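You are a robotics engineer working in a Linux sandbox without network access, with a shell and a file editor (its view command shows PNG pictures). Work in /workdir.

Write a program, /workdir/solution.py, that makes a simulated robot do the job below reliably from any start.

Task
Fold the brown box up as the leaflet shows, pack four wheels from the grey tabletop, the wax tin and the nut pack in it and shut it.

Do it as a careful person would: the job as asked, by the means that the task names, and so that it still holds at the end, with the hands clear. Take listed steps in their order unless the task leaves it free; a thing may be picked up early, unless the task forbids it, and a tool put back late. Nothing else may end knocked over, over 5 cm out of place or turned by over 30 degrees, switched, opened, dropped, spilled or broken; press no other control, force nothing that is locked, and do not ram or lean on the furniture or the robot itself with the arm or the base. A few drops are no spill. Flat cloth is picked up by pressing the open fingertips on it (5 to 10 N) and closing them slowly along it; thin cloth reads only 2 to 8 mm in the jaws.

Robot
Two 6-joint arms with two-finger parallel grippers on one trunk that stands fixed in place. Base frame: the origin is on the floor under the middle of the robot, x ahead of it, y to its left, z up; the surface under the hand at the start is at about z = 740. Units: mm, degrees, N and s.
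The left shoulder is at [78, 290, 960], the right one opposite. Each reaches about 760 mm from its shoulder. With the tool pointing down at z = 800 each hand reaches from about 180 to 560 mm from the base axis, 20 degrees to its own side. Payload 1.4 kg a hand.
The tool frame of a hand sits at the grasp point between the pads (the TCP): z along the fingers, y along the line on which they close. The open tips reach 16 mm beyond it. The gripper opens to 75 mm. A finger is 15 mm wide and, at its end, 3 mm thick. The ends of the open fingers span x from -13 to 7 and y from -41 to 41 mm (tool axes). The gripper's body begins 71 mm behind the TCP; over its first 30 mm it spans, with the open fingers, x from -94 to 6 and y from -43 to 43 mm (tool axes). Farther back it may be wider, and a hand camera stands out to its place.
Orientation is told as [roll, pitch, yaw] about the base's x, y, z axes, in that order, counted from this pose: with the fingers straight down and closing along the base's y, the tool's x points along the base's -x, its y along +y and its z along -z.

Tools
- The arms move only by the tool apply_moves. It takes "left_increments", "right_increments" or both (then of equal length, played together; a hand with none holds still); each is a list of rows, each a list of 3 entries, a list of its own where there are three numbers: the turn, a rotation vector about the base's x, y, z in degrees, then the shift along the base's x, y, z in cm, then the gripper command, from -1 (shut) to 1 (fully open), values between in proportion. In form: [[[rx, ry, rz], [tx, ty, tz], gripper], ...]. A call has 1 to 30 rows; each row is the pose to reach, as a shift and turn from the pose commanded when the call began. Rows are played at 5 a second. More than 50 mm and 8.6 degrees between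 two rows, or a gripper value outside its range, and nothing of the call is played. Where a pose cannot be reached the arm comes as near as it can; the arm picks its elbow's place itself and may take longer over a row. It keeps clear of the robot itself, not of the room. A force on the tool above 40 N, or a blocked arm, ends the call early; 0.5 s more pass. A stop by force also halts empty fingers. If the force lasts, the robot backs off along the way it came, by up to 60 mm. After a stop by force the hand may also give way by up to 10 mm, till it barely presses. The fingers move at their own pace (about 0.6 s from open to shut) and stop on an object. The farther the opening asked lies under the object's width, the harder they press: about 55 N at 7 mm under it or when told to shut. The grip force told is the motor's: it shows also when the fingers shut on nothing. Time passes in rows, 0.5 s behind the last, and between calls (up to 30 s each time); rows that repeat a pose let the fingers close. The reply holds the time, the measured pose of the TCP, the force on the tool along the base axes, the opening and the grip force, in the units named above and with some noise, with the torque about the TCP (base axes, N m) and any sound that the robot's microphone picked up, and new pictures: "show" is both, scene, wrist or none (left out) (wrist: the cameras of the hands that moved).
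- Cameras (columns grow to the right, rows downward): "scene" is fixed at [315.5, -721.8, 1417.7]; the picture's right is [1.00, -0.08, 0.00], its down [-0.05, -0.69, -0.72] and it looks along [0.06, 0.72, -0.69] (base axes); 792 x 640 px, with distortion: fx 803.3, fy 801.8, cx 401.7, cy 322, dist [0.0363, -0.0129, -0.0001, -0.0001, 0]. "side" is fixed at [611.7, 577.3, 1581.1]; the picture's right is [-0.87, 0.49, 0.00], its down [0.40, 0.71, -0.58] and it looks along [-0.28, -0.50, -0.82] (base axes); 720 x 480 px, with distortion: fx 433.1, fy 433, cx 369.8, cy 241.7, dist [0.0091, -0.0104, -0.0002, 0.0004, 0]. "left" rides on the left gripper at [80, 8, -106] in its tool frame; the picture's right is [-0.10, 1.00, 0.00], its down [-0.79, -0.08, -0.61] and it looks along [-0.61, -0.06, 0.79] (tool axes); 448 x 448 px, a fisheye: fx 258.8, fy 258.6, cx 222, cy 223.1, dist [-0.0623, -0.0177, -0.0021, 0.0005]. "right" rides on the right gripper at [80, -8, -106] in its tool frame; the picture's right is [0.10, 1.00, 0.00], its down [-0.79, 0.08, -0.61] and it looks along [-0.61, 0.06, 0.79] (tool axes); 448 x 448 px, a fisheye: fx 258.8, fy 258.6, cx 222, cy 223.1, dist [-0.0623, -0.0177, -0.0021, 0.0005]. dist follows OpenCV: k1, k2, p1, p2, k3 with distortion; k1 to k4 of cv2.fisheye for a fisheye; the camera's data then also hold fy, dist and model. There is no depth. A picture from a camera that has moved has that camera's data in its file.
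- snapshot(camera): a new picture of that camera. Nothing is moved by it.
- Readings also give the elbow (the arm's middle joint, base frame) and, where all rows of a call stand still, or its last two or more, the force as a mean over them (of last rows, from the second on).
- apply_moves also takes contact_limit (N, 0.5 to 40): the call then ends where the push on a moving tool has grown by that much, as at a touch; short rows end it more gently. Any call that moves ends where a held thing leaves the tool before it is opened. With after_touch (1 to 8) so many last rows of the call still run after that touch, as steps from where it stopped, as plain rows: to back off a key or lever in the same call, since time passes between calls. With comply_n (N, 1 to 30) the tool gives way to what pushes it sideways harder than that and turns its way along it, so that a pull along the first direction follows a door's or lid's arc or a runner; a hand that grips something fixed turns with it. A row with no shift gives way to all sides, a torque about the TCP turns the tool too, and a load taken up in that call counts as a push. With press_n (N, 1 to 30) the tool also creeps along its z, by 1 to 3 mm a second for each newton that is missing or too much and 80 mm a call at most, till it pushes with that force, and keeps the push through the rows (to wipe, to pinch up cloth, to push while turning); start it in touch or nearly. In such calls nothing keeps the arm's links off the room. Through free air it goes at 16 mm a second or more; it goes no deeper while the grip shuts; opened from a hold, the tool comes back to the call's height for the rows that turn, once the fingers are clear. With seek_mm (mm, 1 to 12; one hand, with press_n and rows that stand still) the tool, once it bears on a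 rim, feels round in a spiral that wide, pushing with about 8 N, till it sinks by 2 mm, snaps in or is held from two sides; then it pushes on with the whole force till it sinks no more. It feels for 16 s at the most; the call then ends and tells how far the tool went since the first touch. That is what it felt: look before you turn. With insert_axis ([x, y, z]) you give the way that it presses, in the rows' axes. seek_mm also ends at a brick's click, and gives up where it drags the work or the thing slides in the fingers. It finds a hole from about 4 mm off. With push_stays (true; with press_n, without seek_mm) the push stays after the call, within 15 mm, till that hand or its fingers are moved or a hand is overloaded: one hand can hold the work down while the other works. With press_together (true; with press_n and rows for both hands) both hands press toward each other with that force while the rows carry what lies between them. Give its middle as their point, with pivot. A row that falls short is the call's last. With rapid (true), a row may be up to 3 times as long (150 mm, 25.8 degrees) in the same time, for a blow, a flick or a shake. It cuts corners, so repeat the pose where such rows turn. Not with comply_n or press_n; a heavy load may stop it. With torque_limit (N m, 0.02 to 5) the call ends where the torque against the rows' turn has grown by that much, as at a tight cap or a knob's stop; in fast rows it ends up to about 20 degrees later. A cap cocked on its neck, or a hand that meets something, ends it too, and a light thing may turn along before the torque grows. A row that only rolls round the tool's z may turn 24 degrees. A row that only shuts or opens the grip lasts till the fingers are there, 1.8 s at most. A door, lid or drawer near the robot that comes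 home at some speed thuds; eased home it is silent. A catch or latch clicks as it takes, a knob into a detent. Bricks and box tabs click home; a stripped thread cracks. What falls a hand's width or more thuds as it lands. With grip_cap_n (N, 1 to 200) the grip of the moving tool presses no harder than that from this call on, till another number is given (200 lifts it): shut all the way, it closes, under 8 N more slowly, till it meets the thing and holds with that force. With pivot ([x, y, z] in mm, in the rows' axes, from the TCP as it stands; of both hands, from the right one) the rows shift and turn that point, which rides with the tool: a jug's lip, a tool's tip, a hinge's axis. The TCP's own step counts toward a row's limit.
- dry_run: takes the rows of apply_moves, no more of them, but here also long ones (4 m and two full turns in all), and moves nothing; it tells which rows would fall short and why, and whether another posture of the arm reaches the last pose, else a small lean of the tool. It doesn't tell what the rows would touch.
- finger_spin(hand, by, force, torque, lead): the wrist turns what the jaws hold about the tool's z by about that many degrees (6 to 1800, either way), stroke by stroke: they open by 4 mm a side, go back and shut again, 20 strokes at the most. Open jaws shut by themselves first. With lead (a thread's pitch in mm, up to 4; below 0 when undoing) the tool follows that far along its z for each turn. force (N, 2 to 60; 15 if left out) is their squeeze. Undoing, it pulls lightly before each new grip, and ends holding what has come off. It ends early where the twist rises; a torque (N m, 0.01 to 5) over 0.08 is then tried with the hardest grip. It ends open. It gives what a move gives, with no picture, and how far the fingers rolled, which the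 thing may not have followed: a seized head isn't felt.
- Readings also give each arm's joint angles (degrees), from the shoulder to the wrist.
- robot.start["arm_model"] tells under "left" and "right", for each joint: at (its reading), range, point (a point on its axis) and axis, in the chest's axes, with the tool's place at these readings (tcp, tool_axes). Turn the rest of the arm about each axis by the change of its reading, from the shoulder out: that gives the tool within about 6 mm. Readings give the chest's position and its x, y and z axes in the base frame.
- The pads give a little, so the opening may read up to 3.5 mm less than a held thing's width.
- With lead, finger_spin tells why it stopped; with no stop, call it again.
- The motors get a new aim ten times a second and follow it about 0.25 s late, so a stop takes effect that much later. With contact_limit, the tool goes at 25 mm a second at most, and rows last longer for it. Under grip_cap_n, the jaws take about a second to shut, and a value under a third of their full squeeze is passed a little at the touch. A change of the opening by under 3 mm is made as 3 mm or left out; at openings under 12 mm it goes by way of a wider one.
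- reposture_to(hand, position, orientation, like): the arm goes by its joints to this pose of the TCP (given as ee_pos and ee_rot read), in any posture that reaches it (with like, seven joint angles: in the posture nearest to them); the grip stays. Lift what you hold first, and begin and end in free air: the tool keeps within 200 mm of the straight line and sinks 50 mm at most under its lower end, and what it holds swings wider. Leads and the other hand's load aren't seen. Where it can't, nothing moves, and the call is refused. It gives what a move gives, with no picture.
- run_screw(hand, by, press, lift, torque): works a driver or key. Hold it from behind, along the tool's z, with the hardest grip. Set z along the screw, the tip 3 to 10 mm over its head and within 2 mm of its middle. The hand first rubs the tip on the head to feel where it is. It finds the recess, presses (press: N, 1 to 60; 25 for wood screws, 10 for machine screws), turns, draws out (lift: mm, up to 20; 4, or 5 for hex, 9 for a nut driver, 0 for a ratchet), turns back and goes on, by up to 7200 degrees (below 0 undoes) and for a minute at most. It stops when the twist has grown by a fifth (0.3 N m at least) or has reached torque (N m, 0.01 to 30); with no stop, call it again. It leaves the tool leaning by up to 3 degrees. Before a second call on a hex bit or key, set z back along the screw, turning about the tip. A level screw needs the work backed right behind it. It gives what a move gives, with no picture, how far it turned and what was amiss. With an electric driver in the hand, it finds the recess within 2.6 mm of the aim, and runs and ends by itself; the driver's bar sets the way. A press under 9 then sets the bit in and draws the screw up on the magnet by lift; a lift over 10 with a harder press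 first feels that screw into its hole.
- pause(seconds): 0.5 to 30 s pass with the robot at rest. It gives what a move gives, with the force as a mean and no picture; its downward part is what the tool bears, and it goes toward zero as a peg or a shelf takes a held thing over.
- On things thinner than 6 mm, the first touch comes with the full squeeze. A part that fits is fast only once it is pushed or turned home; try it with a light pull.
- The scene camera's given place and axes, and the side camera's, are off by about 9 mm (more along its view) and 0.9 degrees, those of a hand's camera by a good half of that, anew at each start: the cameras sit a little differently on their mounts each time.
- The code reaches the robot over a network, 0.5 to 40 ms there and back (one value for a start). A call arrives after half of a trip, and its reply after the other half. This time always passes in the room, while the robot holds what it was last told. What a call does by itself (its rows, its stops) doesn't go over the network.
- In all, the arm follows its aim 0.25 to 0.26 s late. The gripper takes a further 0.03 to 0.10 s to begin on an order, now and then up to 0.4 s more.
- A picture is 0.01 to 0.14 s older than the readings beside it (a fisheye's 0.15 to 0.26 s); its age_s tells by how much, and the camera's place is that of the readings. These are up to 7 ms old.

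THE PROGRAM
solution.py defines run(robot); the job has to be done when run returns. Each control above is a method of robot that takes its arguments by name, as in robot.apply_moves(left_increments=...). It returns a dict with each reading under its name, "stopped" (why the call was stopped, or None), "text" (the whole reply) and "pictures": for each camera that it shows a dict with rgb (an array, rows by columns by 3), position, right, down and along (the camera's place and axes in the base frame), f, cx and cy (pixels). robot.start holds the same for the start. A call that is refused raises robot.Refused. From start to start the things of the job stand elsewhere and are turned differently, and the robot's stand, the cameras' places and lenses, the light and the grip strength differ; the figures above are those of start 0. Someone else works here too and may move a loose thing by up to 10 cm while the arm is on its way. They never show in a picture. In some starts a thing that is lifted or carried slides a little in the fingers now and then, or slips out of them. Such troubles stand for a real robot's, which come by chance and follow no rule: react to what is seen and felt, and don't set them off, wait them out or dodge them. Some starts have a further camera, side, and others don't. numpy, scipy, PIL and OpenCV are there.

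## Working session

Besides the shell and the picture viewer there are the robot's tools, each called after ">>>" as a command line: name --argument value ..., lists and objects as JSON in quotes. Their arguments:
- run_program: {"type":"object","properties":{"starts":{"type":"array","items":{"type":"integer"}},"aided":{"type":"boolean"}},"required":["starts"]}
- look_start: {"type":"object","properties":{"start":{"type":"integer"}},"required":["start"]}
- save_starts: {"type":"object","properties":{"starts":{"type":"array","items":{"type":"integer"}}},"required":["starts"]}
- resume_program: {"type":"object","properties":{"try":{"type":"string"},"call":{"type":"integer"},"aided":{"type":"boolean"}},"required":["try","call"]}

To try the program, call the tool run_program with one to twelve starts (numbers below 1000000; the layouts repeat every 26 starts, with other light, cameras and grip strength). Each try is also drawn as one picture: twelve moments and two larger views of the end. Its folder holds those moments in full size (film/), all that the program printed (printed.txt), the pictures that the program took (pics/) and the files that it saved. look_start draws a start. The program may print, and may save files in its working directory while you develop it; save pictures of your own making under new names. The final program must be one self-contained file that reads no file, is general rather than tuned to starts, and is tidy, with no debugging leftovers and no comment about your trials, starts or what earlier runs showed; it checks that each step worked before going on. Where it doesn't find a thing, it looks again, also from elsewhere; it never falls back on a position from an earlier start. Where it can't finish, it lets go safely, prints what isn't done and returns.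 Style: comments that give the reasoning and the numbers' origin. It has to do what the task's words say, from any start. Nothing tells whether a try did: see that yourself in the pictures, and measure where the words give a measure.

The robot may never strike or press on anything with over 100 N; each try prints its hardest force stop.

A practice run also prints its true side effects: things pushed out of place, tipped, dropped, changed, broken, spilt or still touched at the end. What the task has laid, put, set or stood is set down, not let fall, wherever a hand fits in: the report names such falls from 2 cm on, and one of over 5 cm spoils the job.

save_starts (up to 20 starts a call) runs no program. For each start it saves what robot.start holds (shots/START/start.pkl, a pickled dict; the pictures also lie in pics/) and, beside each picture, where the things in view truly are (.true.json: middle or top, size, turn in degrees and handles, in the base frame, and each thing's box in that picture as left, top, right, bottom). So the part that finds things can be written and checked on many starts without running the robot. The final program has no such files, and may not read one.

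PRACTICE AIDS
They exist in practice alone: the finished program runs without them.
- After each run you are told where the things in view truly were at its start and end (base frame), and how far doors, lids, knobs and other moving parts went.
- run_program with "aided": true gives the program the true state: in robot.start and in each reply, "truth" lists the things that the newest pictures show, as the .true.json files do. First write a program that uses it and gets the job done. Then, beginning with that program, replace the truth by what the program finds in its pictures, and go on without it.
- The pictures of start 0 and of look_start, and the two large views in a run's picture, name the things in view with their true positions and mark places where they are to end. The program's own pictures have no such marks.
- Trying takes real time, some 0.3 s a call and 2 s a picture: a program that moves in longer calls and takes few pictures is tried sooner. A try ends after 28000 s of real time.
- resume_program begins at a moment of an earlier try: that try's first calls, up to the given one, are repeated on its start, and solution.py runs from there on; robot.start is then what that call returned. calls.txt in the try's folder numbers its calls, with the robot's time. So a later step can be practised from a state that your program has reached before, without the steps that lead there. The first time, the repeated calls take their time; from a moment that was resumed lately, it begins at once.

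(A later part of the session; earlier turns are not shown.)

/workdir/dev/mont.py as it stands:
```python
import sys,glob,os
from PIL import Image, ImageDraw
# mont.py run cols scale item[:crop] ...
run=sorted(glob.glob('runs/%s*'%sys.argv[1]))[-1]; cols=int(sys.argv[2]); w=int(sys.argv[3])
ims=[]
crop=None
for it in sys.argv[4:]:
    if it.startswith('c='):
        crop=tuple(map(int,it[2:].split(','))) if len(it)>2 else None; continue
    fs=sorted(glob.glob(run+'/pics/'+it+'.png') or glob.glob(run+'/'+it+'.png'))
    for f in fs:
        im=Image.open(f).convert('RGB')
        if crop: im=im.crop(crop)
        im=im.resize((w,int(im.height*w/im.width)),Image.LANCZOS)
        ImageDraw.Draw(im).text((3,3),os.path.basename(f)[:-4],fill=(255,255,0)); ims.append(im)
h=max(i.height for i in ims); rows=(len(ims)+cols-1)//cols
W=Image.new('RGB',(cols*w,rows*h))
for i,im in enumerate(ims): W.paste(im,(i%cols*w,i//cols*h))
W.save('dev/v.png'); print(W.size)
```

>>> resume_program --try "023_start24" --call 30 --aided true

```text
start 24: the program ran to its end; ended at 94 s after 14 calls; force stops 0; side effects: none; picture: runs/025_start24/film.png
truly, at the start (base frame, mm): brown box middle [340.0, -43.0, 742.0], turned -83.0 degrees; wheel middle [318.0, 181.0, 754.0], turned -80.0 degrees; brown box inside top [341.0, -42.0, 743.0], turned -83.0 degrees; wheel middle [361.0, 320.0, 754.0], turned -74.0 degrees; wheel middle [463.0, 341.0, 754.0], turned -44.0 degrees; wheel middle [414.0, 187.0, 754.0], turned -52.0 degrees; wax tin middle [570.0, -275.0, 753.0], turned -9.0 degrees; nut pack middle [399.0, -339.0, 751.0], turned -177.0 degrees; brown box front wall middle [234.0, -56.0, 741.0], turned to 0.0 degrees (shut 90.0, open 0.0); brown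 box wall top middle [206.0, -59.0, 741.0], turned to 0.0 degrees (shut 90.0, open 0.0); brown box inner wall middle [179.0, -62.0, 741.0], turned to 0.0 degrees (shut 90.0, open 0.0); brown box right front ear middle [250.0, -191.0, 742.0], turned to 0.0 degrees (shut 90.0, open 0.0); brown box right side middle [356.0, -178.0, 742.0], turned to -0.0 degrees (shut 90.0, open 0.0); brown box left front ear middle [216.0, 79.0, 742.0], turned to 0.0 degrees (shut 90.0, open 0.0); brown box left side middle [323.0, 93.0, 742.0], turned to -0.0 degrees (shut 90.0, open 0.0); brown box back wall middle [445.0, -29.0, 742.0], turned to -0.0 degrees (shut 90.0, open 0.0)
truly, at the end (base frame, mm): brown box middle [364.0, -61.0, 742.0], turned -82.0 degrees; wheel middle [318.0, 181.0, 754.0], turned -80.0 degrees; brown box inside top [366.0, -61.0, 743.0], turned -82.0 degrees; wheel middle [361.0, 320.0, 754.0], turned -74.0 degrees; wheel middle [463.0, 341.0, 754.0], turned -44.0 degrees; wheel middle [414.0, 187.0, 754.0], turned -52.0 degrees; wax tin middle [570.0, -275.0, 753.0], turned -9.0 degrees; nut pack middle [399.0, -339.0, 751.0], turned -177.0 degrees; brown box right back ear middle [485.0, -165.0, 765.0], turned to 12.2 degrees (shut 90.0, open 0.0); brown box right side middle [381.0, -185.0, 762.0], turned to 57.7 degrees (shut 90.0, open 0.0); brown box right lid wing middle [590.0, -156.0, 742.0], turned to 0.0 degrees (shut 90.0, open 0.0); brown box back wall middle [469.0, -46.0, 742.0], turned to 0.0 degrees (shut 90.0, open 0.0); brown box lid middle [569.0, -32.0, 742.0], turned to -0.0 degrees (shut 90.0, open 0.0); brown box right front ear middle [275.0, -200.0, 762.0], turned to 0.0 degrees (shut 90.0, open 0.0); brown box lid flap middle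 [665.0, -18.0, 741.0], turned to 0.0 degrees (shut 90.0, open 0.0); brown box front wall middle [259.0, -76.0, 742.0], turned to 0.0 degrees (shut 90.0, open 0.0)
truly, parts that move: brown box front wall turns from 90 (shut) to 0 (open) degrees: 0 at the start, 0 to 0 on the way, 0 at the end; brown box wall top turns from 90 (shut) to 0 (open) degrees: 0 at the start, 0 to 0 on the way, -0 at the end; brown box inner wall turns from 90 (shut) to 0 (open) degrees: 0 at the start, 0 to 0 on the way, 0 at the end; brown box right front ear turns from 90 (shut) to 0 (open) degrees: 0 at the start, 0 to 0 on the way, 0 at the end; brown box right side turns from 90 (shut) to 0 (open) degrees: -0 at the start, -0 to 113.7 on the way, 57.7 at the end; brown box left front ear turns from 90 (shut) to 0 (open) degrees: 0 at the start, 0 to 0 on the way, 0 at the end; brown box left side turns from 90 (shut) to 0 (open) degrees: -0 at the start, -0 to 0.2 on the way, 0.2 at the end; brown box back wall turns from 90 (shut) to 0 (open) degrees: -0 at the start, -0 to 1.2 on the way, 0 at the end
out r aim [ 100. -170.    6.] is [  99.9 -170.6    6.6] F [ 0.5 -0.8  0.7] w 55 box=365,-64,741,7,0 beR=20 sR=1 
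under r aim [ 100. -145.    5.] is [ 100.4 -150.2    4.6] F [ 2.5 -3.7  0. ] w 55 box=365,-64,741,7,0 beR=21 sR=1 
w40 r aim [ 100. -138.    5.] is [ 101.4 -145.4    3.9] F [-2.7 -2.1  1.8] w 40 box=365,-64,741,7,0 beR=26 sR=2 
w28 r aim [ 100.  -124.2   14.2] is [ 102.3 -134.1   13.4] F [-4.7 -1.3  3.7] w 28 box=364,-63,741,7,0 beR=25 sR=3 
w16 r aim [ 100.  -124.2   14.2] is [ 104.4 -136.8   10. ] F [-1.7 -1.2  0.8] w 15 box=364,-62,741,8,0 beR=8 sR=12 
w0 r aim [ 100.  -124.2   14.2] is [ 105.8 -130.8   23.7] F [ 3.6 -5.6  4.6] w 2 box=364,-62,741,8,0 beR=-2 sR=43 
60 r aim [ 100.  -120.5   17.1] is [ 106.8 -124.2   29.1] F [ 1.3 -3.9  5.6] w 2 box=364,-62,741,8,0 beR=-2 sR=58 
SAVED s3 t 85.1
th90 r aim [ 100.  -111.5   19.5] is [ 106.8 -107.4   33.4] F [-2.4 -0.4  8. ] w 2 box=364,-61,743,8,1 beR=-1 sR=88 B=1 
th115 r aim [ 100.  -103.9   17.8] is [105.9 -95.   31.5] F [-4.1 -0.9  7.3] w 2 box=364,-61,743,8,1 beR=-1 B=1 sR=114 beL=1 
back r aim [ 100.  -108.4   19.2] is [ 107.  -103.5   34.5] F [7.8 3.4 4.1] w 2 box=364,-61,743,8,1 beR=-1 sR=99 B=1 
   rel r aim [ 100.  -111.5   19.5] is [  96.5 -111.6   14.5] F [ 5.5  0.9 -1.8] w 50 box=364,-61,742,8,0 beR=12 sR=58 
   off r aim [ 100.  -111.5   91.5] is [  99.2 -111.7   89.3] F [ 0.9 -0.1 -2. ] w 50 box=364,-61,742,8,0 beR=12 sR=58 
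SAVED s4 t 94.3
```

```bash
cd /workdir && ls runs/025_start24/pics | tail -12 | tr '\n' ' '; python3 dev/mont.py 025 3 560 '040_scene' '044_scene' '044_right'
```

```text
056_right.json 056_right.png 056_scene.json 056_scene.png 057_right.json 057_right.png 057_scene.json 057_scene.png 058_right.json 058_right.png 058_scene.json 058_scene.png Traceback (most recent call last):
  File "/workdir/dev/mont.py", line 16, in <module>
    h=max(i.height for i in ims); rows=(len(ims)+cols-1)//cols
ValueError: max() iterable argument is empty
```

```bash
cd /workdir && python3 dev/mont.py 025 3 560 '053_scene' '055_scene' '058_scene' 053_right 055_right 058_right
```

```text
(1680, 1120)
```

View /workdir/dev/v.png

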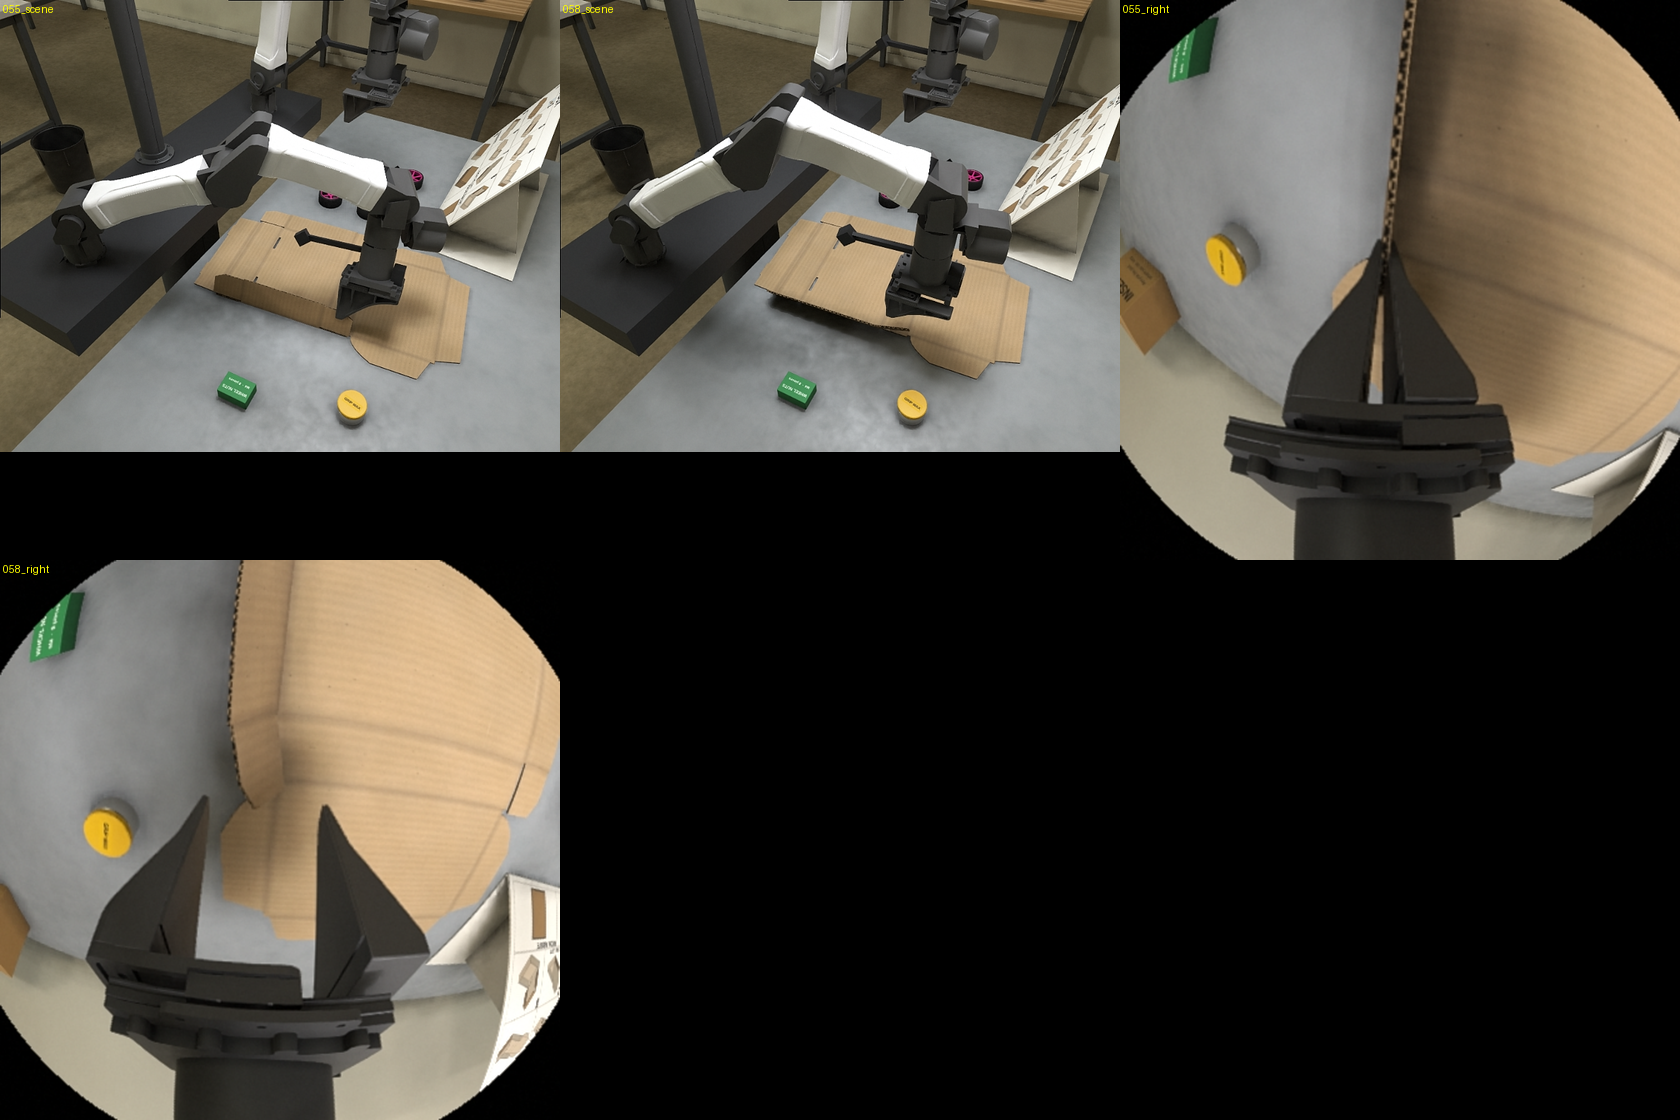

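```bash
cd /workdir && ls && wc -l src/*.py dev/*.py && cat mk.sh
```

```text
__pycache__
dev
mk.sh
pics
runs
shots
solution.py
src
start0
  201 src/a_geom.py
  357 src/b_see.py
  132 src/c_move.py
   49 dev/avg.py
   23 dev/cam.py
   19 dev/col.py
   69 dev/dbg.py
   18 dev/e1.py
   19 dev/e2.py
   18 dev/e3.py
   22 dev/fing.py
   41 dev/fit1.py
   37 dev/fit2.py
   17 dev/kin.py
   19 dev/lag.py
   27 dev/lay.py
   94 dev/lib0.py
   14 dev/lst.py
   69 dev/model.py
   19 dev/mont.py
   13 dev/t1.py
   20 dev/vis.py
 1297 total
#!/bin/bash
# mk.sh file.py [RUN STATE]  : build solution.py for dev; with RUN/STATE embeds that state and prints the call to resume from
cat src/[a-y]_*.py dev/dbg.py "$1" > solution.py
if [ -n "$2" ]; then
python3 - "$2" "$3" <<'P'
import sys,glob,base64,re
run=sorted(glob.glob('runs/%s*'%sys.argv[1]))[0]
open('solution.py','a').write('\nimport base64\nSTATE=pickle.loads(base64.b64decode(%r))\n'%base64.b64encode(open(f'{run}/{sys.argv[2]}.pkl','rb').read()))
t=re.search(r'SAVED %s t ([\d.]+)'%sys.argv[2],open(run+'/printed.txt').read()).group(1)
print(run,t,[l[:60] for l in open(run+'/calls.txt') if re.search(r'\b%s\b'%re.escape(t),l[:40])])
P
fi
python3 -m py_compile solution.py
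```

```bash
cd /workdir && cat src/a_geom.py src/c_move.py
```

```text
import cv2
import numpy as np
from scipy.ndimage import map_coordinates

A = np.array
X, Y, Z = np.eye(3)
TABLE = 740.0                               # height of the tabletop, from the robot's description
SIGN = {"left": 1, "right": -1}             # the side of the base's y on which each arm stands
OTHER = {"left": "right", "right": "left"}
DOWN = np.diag([-1.0, 1.0, -1.0])           # tool axes at roll = pitch = yaw = 0


class Unfinished(Exception):
    """A step could not be done; the text says which."""


# ---------------------------------------------------------------- geometry (mm, degrees)

def turn(vector):
    return cv2.Rodrigues(np.radians(A(vector, float)))[0]


def turn_vector(matrix):
    return np.degrees(cv2.Rodrigues(np.ascontiguousarray(matrix))[0].ravel())


def unit(vectors):
    vectors = A(vectors, float)
    return vectors / (np.linalg.norm(vectors, axis=-1, keepdims=True) + 1e-12)


def sin(angle):
    return np.sin(np.radians(angle))


def cos(angle):
    return np.cos(np.radians(angle))


def rows_dot(a, b):
    return (a * b).sum(-1)


# ---------------------------------------------------------------- the arm
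# Link sizes and ranges are those of robot.start["arm_model"], without its joint that never moves.

JOINT_RANGE = A([[-148, 173], [-88, 118], [2, 175], [-88, 88], [2, 178], [-118, 118]], float)
JOINT_STIFFNESS = A([80, 80, 80, 10, 10, 10], float)        # N m / rad, measured by leaning on the table
JOINT_LAG = A([0.17, 0.70, 0.42, 0.28, 0.35, 0.33])         # degrees by which friction stops a joint short
WRIST_TO_TCP = A([44.0, 0.0, 166.3])


def forward(hand, q):
    """TCP, tool axes, and a point and the axis of each joint."""
    s = SIGN[hand]
    points = A([[60, 0, 960], [80, 0, 960], [80, 0, 1224], [325, 0, 1284], [325, 0, 1210], [325, 0, 1210]]) + 300 * s * Y
    axes = A([-s * Z, Y, Y, Y, s * X, s * Z])
    tcp = points[5] + DOWN @ WRIST_TO_TCP
    rot, shift = np.eye(3), np.zeros(3)
    for i, angle in enumerate(q - A([0, 0, 90, 90, 90, 0])):
        points[i], axes[i] = rot @ points[i] + shift, rot @ axes[i]
        step = turn(axes[i] * angle)
        rot, shift = step @ rot, step @ (shift - points[i]) + points[i]
    return rot @ tcp + shift, rot @ DOWN, points, axes


def inverse(hand, tcp, rot):
    """Joint angles (elbow up) for a tool pose, or None beyond the arm's length."""
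    s = SIGN[hand]
    wrist = tcp - rot @ WRIST_TO_TCP - [60, 300 * s, 960]
    heading = np.arctan2(wrist[1], wrist[0])
    outward = A([np.cos(heading), np.sin(heading), 0])
    across = np.cross(Z, outward)
    along = rot[:, 2]
    pitch = np.arctan2(-along[2], along @ outward)
    link = np.cos(pitch) * outward - np.sin(pitch) * Z
    r, h = (wrist - 74 * link) @ outward - 20, (wrist - 74 * link)[2]
    upper, fore, span = 264.0, np.hypot(245, 60), np.hypot(r, h)
    if not 30 < span < upper + fore:
        return None
    rise = np.arctan2(h, r) + np.arccos((upper ** 2 + span ** 2 - fore ** 2) / (2 * upper * span))
    slope = np.arctan2(h - upper * np.sin(rise), r - upper * np.cos(rise)) - np.arctan2(60, 245)
    unrolled = np.cross(across, link)
    roll = np.arctan2(np.cross(unrolled, rot[:, 0]) @ along, unrolled @ rot[:, 0])
    sideways = np.arcsin(np.clip(along @ across, -1, 1))
    return np.degrees([-s * heading, np.pi / 2 - rise, rise - slope, pitch + slope, np.pi / 2 + s * sideways, -s * roll])


def joint_margin(hand, tcp, rot):
    q = inverse(hand, tcp, rot)
    return -99.0 if q is None else min((q - JOINT_RANGE[:, 0]).min(), (JOINT_RANGE[:, 1] - q).min())


def read_pose(reply, hand):
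    roll, pitch, yaw = reply[hand + "_ee_rot"]
    return A(reply[hand + "_ee_pos"], float), turn(yaw * Z) @ turn(pitch * Y) @ turn(roll * X) @ DOWN


def read_joints(reply, hand):
    return np.delete(A(reply[hand + "_joint angles"], float), 2)


# ---------------------------------------------------------------- the blank
# Box frame: origin under the middle of the floor panel, x toward the lid, y to the left, z up.
# The outlines were measured on pictures of the flat blank. Creases lie at half the card's thickness.

CARD = 3.0
HALF_X, HALF_Y, WALL = 81.5, 111.5, 50.0    # floor creases, and the height of a wall above its crease


class Panel:
    def __init__(self, parent, pivot, axis, outline):
        self.parent, self.pivot, self.axis = parent, A([*pivot, CARD / 2]), A(axis, float)
        corners = A(outline, float)
        if cv2.contourArea(corners.astype(np.float32), oriented=True) < 0:
            corners = corners[::-1]
        edges = unit(np.roll(corners, -1, 0) - corners)
        self.corners = corners
        self.normals = np.stack([edges[:, 1], -edges[:, 0]], 1)
        self.limits = rows_dot(self.normals, corners)


def make_panels():
    def mirrored(half):
        return half + [(x, -y) for x, y in half[::-1]]

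    panels = {
        "floor": Panel(None, (0, 0), Z, mirrored([(-81.5, 111.5), (81.5, 111.5)])),
        "front wall": Panel("floor", (-81.5, 0), Y, mirrored([(-131.5, 111.5), (-81.5, 111.5)])),
        "wall top": Panel("front wall", (-131.5, 0), Y, mirrored([(-138, 108.7), (-131.5, 109)])),
        "inner wall": Panel("wall top", (-138, 0), Y, mirrored([(-185.8, 105), (-138, 108.7)])),
        "back wall": Panel("floor", (81.5, 0), -Y, mirrored([(81.5, 111.5), (131.3, 111.5)])),
        "lid": Panel("back wall", (131.3, 0), -Y, mirrored([(131.3, 108.3), (285, 108.3)])),
        "lid flap": Panel("lid", (285, 0), -Y, mirrored([(285, 103.2), (325.3, 91)])),
    }
    for side, s in SIGN.items():
        wall = side + " side"
        for name, parent, pivot, axis, outline in (
            (wall, "floor", (0, 111.5), s * X, [(-78.5, 111.5), (-78.5, 161), (78.5, 161), (78.5, 111.5)]),
            (side + " front ear", wall, (-78.5, 0), Y, [(-78.5, 114.3), (-139, 114.3), (-139, 149), (-119, 159), (-78.5, 159)]),
            (side + " back ear", wall, (78.5, 0), -Y, [(78.5, 114.3), (134.2, 114.3), (134.2, 149), (114.2, 159), (78.5, 159)]),
            (side + " lid wing", "lid", (0, 107), s * X,
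             [(137.5, 108.3), (144, 122.5), (153, 132), (181, 148.3), (262, 148.3), (277.5, 108.3)]),
        ):
            panels[name] = Panel(parent, A(pivot) * [1, s], axis, A(outline) * [1, s])
    return panels


PANELS = make_panels()
NAMES = list(PANELS)
CREASES = NAMES[1:]                         # each panel but the floor hangs on one crease, named after it


def panel_frames(angles, rot=np.eye(3), origin=np.zeros(3)):
    """For each panel the rotation and shift that take its place in the flat blank to its folded place."""
    frames = {"floor": (rot, origin)}
    for name in CREASES:
        panel = PANELS[name]
        rot, shift = frames[panel.parent]
        fold = turn(panel.axis * angles.get(name, 0.0))
        frames[name] = (rot @ fold, rot @ (panel.pivot - fold @ panel.pivot) + shift)
    return frames


def moved_by():
    """[panel, crease]: whether folding that crease moves that panel."""
    table = np.zeros((len(NAMES), len(CREASES)), bool)
    for i, name in enumerate(NAMES):
        while name != "floor":
            table[i, CREASES.index(name)] = True
            name = PANELS[name].parent
    return table


def outline_samples(spacing=6):
    """Rows of panel number, x, y and outward normal along all outlines, clear of the corners."""
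    samples = []
    for i, panel in enumerate(PANELS.values()):
        for a, b, normal in zip(panel.corners, np.roll(panel.corners, -1, 0), panel.normals):
            length = np.linalg.norm(b - a) - 4
            count = int(round(length / spacing))
            samples += [[i, *(a + unit(b - a) * (2 + length * (k + 0.5) / count)), *normal] for k in range(count)]
    return A(samples)


MOVED_BY = moved_by()
OUTLINE = outline_samples()


def first_hit(frames, eye, points):
    """The panel that the ray from the eye through each point meets first (-1: none), and where (1: at the point)."""
    nearest, which = np.full(len(points), np.inf), np.full(len(points), -1)
    for i, (name, panel) in enumerate(PANELS.items()):
        rot, shift = frames[name]
        start, rays = (eye - shift) @ rot, (points - eye) @ rot
        for face in (0, CARD):
            reach = (face - start[2]) / np.where(np.abs(rays[:, 2]) < 1e-9, 1e-9, rays[:, 2])
            spot = start[:2] + rays[:, :2] * reach[:, None]
            hit = (reach > 0) & (reach < nearest) & (spot @ panel.normals.T <= panel.limits + 0.3).all(1)
            nearest[hit], which[hit] = reach[hit], i
    return which, nearest


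# ---------------------------------------------------------------- moving the hands

class Aim:
    """Where a hand is truly to be: a point of the tool at a place, pushing with a force (N) there."""

    def __init__(self, place, rot, opening, point=(0, 0, 0), push=(0, 0, 0)):
        self.place, self.rot, self.opening = A(place, float), rot, opening
        self.point, self.push = A(point, float), A(push, float)

    @property
    def tcp(self):
        return self.place - self.rot @ self.point

    def but(self, shift=(0, 0, 0), **changes):
        fields = dict(place=self.place + shift, rot=self.rot, opening=self.opening, point=self.point, push=self.push)
        return Aim(**{**fields, **changes})

    def toward(self, goal, share):
        start = self.tcp + self.rot @ goal.point
        return Aim(start + share * (goal.place - start), turn(share * turn_vector(goal.rot @ self.rot.T)) @ self.rot,
                   self.opening + share * (goal.opening - self.opening), goal.point, self.push + share * (goal.push - self.push))


class Arm:
    """Turns true aims into commands: undoes the reading error, and leads by friction and by the push wanted."""

    def __init__(self, hand, belief, reply):
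        self.hand, self.belief = hand, belief
        self.restart(reply, reply[hand + "_opening"])

    def restart(self, reply, opening):
        """At the start and after a stop the robot's command is where the arm stands."""
        self.command = read_pose(reply, self.hand)
        self.joints, self.lead = read_joints(reply, self.hand), np.zeros(6)
        self.aim = Aim(*self.true_pose(reply), opening)

    def true_pose(self, reply):
        joints = inverse(self.hand, *read_pose(reply, self.hand))
        joints = read_joints(reply, self.hand) if joints is None else joints
        return forward(self.hand, joints + self.belief.joint_error(self.hand))[:2]

    def joints_for(self, aim):
        joints = inverse(self.hand, aim.tcp, aim.rot)
        if joints is None:
            raise Unfinished(f"the {self.hand} hand does not reach {aim.tcp.round()}")
        return joints - self.belief.joint_error(self.hand)

    def command_for(self, aim):
        joints = self.joints_for(aim)
        self.lead = np.clip(self.lead + 4 * (joints - self.joints), -JOINT_LAG, JOINT_LAG)
        self.joints, self.aim = joints, aim
        _, _, pivots, axes = forward(self.hand, joints + self.belief.joint_error(self.hand))
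        torques = rows_dot(np.cross(aim.place - pivots, aim.push), axes) / 1000
        wanted = joints + self.lead + np.degrees(torques / JOINT_STIFFNESS)
        return forward(self.hand, np.clip(wanted, JOINT_RANGE[:, 0], JOINT_RANGE[:, 1]))[:2]


class Hands:
    def __init__(self, robot, belief):
        self.robot, self.belief, self.reply = robot, belief, robot.start
        self.arms = {hand: Arm(hand, belief, self.reply) for hand in SIGN}

    def aim(self, hand):
        return self.arms[hand].aim

    def place(self, hand, point=(0, 0, 0)):
        """Where that point of the tool truly is now."""
        tcp, rot = self.arms[hand].true_pose(self.reply)
        return tcp + rot @ A(point, float)

    def move(self, paths, speed=60, rest=0, show="none", **options):
        """Take each hand through its aims, in step, at up to speed mm/s. Returns whether nothing stopped them."""
        rows = {hand: [] for hand in paths}
        longest = max(len(path) for path in paths.values())
        for k in range(longest):
            legs = {hand: (self.aim(hand), path[min(k, len(path) - 1)]) for hand, path in paths.items()}
            count = int(np.ceil(max(self.rows_needed(*leg, speed) for leg in legs.values())))
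            for i in range(1, count + 1):
                for hand, (start, goal) in legs.items():
                    aim = start.toward(goal, i / count)
                    rows[hand].append((*self.arms[hand].command_for(aim), aim.opening))
        for hand in rows:
            rows[hand] += rows[hand][-1:] * rest
        return self.play(rows, show, options)

    @staticmethod
    def rows_needed(start, goal, speed):
        return max(1, np.linalg.norm(goal.tcp - start.tcp) / (speed / 5), np.linalg.norm(goal.push - start.push) / 5,
                   np.linalg.norm(turn_vector(goal.rot @ start.rot.T)) / min(7, speed / 10), abs(goal.opening - start.opening) / 25)

    def play(self, rows, show, options):
        """Send the rows, split so that no step passes 50 mm or 8.6 degrees and no call has over 30."""
        fine, last = {hand: [] for hand in rows}, {hand: self.arms[hand].command for hand in rows}
        for k in range(len(next(iter(rows.values())))):
            steps = {hand: (rows[hand][k][0] - last[hand][0], turn_vector(rows[hand][k][1] @ last[hand][1].T)) for hand in rows}
            parts = 1 + int(max(max(np.linalg.norm(shift) / 45, np.linalg.norm(swing) / 8) for shift, swing in steps.values()))
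            for hand, (shift, swing) in steps.items():
                fine[hand] += [(last[hand][0] + shift * i / parts, turn(swing * i / parts) @ last[hand][1], rows[hand][k][2])
                               for i in range(1, parts + 1)]
                last[hand] = rows[hand][k]
        total = len(next(iter(fine.values())))
        for first in range(0, total, 30):
            call = {}
            for hand in fine:
                tcp, rot = self.arms[hand].command
                call[hand + "_increments"] = [[turn_vector(r @ rot.T).tolist(), ((p - tcp) / 10).tolist(), float(np.clip(w / 37.5 - 1, -1, 1))]
                                              for p, r, w in fine[hand][first:first + 30]]
                self.arms[hand].command = fine[hand][first:first + 30][-1][:2]
            self.reply = self.robot.apply_moves(**call, show=show if first + 30 >= total else "none", **options)
            if self.reply["stopped"]:
                for hand in fine:
                    self.arms[hand].restart(self.reply, fine[hand][first][2])
                return False
        return True

    def look(self, names):
        """New views from these cameras, taken at rest."""
        views = []
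        for name in names:
            if name not in self.reply["pictures"]:
                self.reply = {**self.reply, "pictures": {**self.reply["pictures"], **self.robot.snapshot(camera=name)["pictures"]}}
            if name in SIGN:
                self.belief.arm_has_moved(name, read_joints(self.reply, name))
            views.append(self.belief.view(name, self.reply))
        return views


def tool_axes(yaw=0.0, lean=(0, 0)):
    """Fingers down and turned by yaw, then the wrist leant by so many degrees toward +x and +y."""
    return turn([-lean[1], lean[0], 0]) @ turn(yaw * Z) @ DOWN
```

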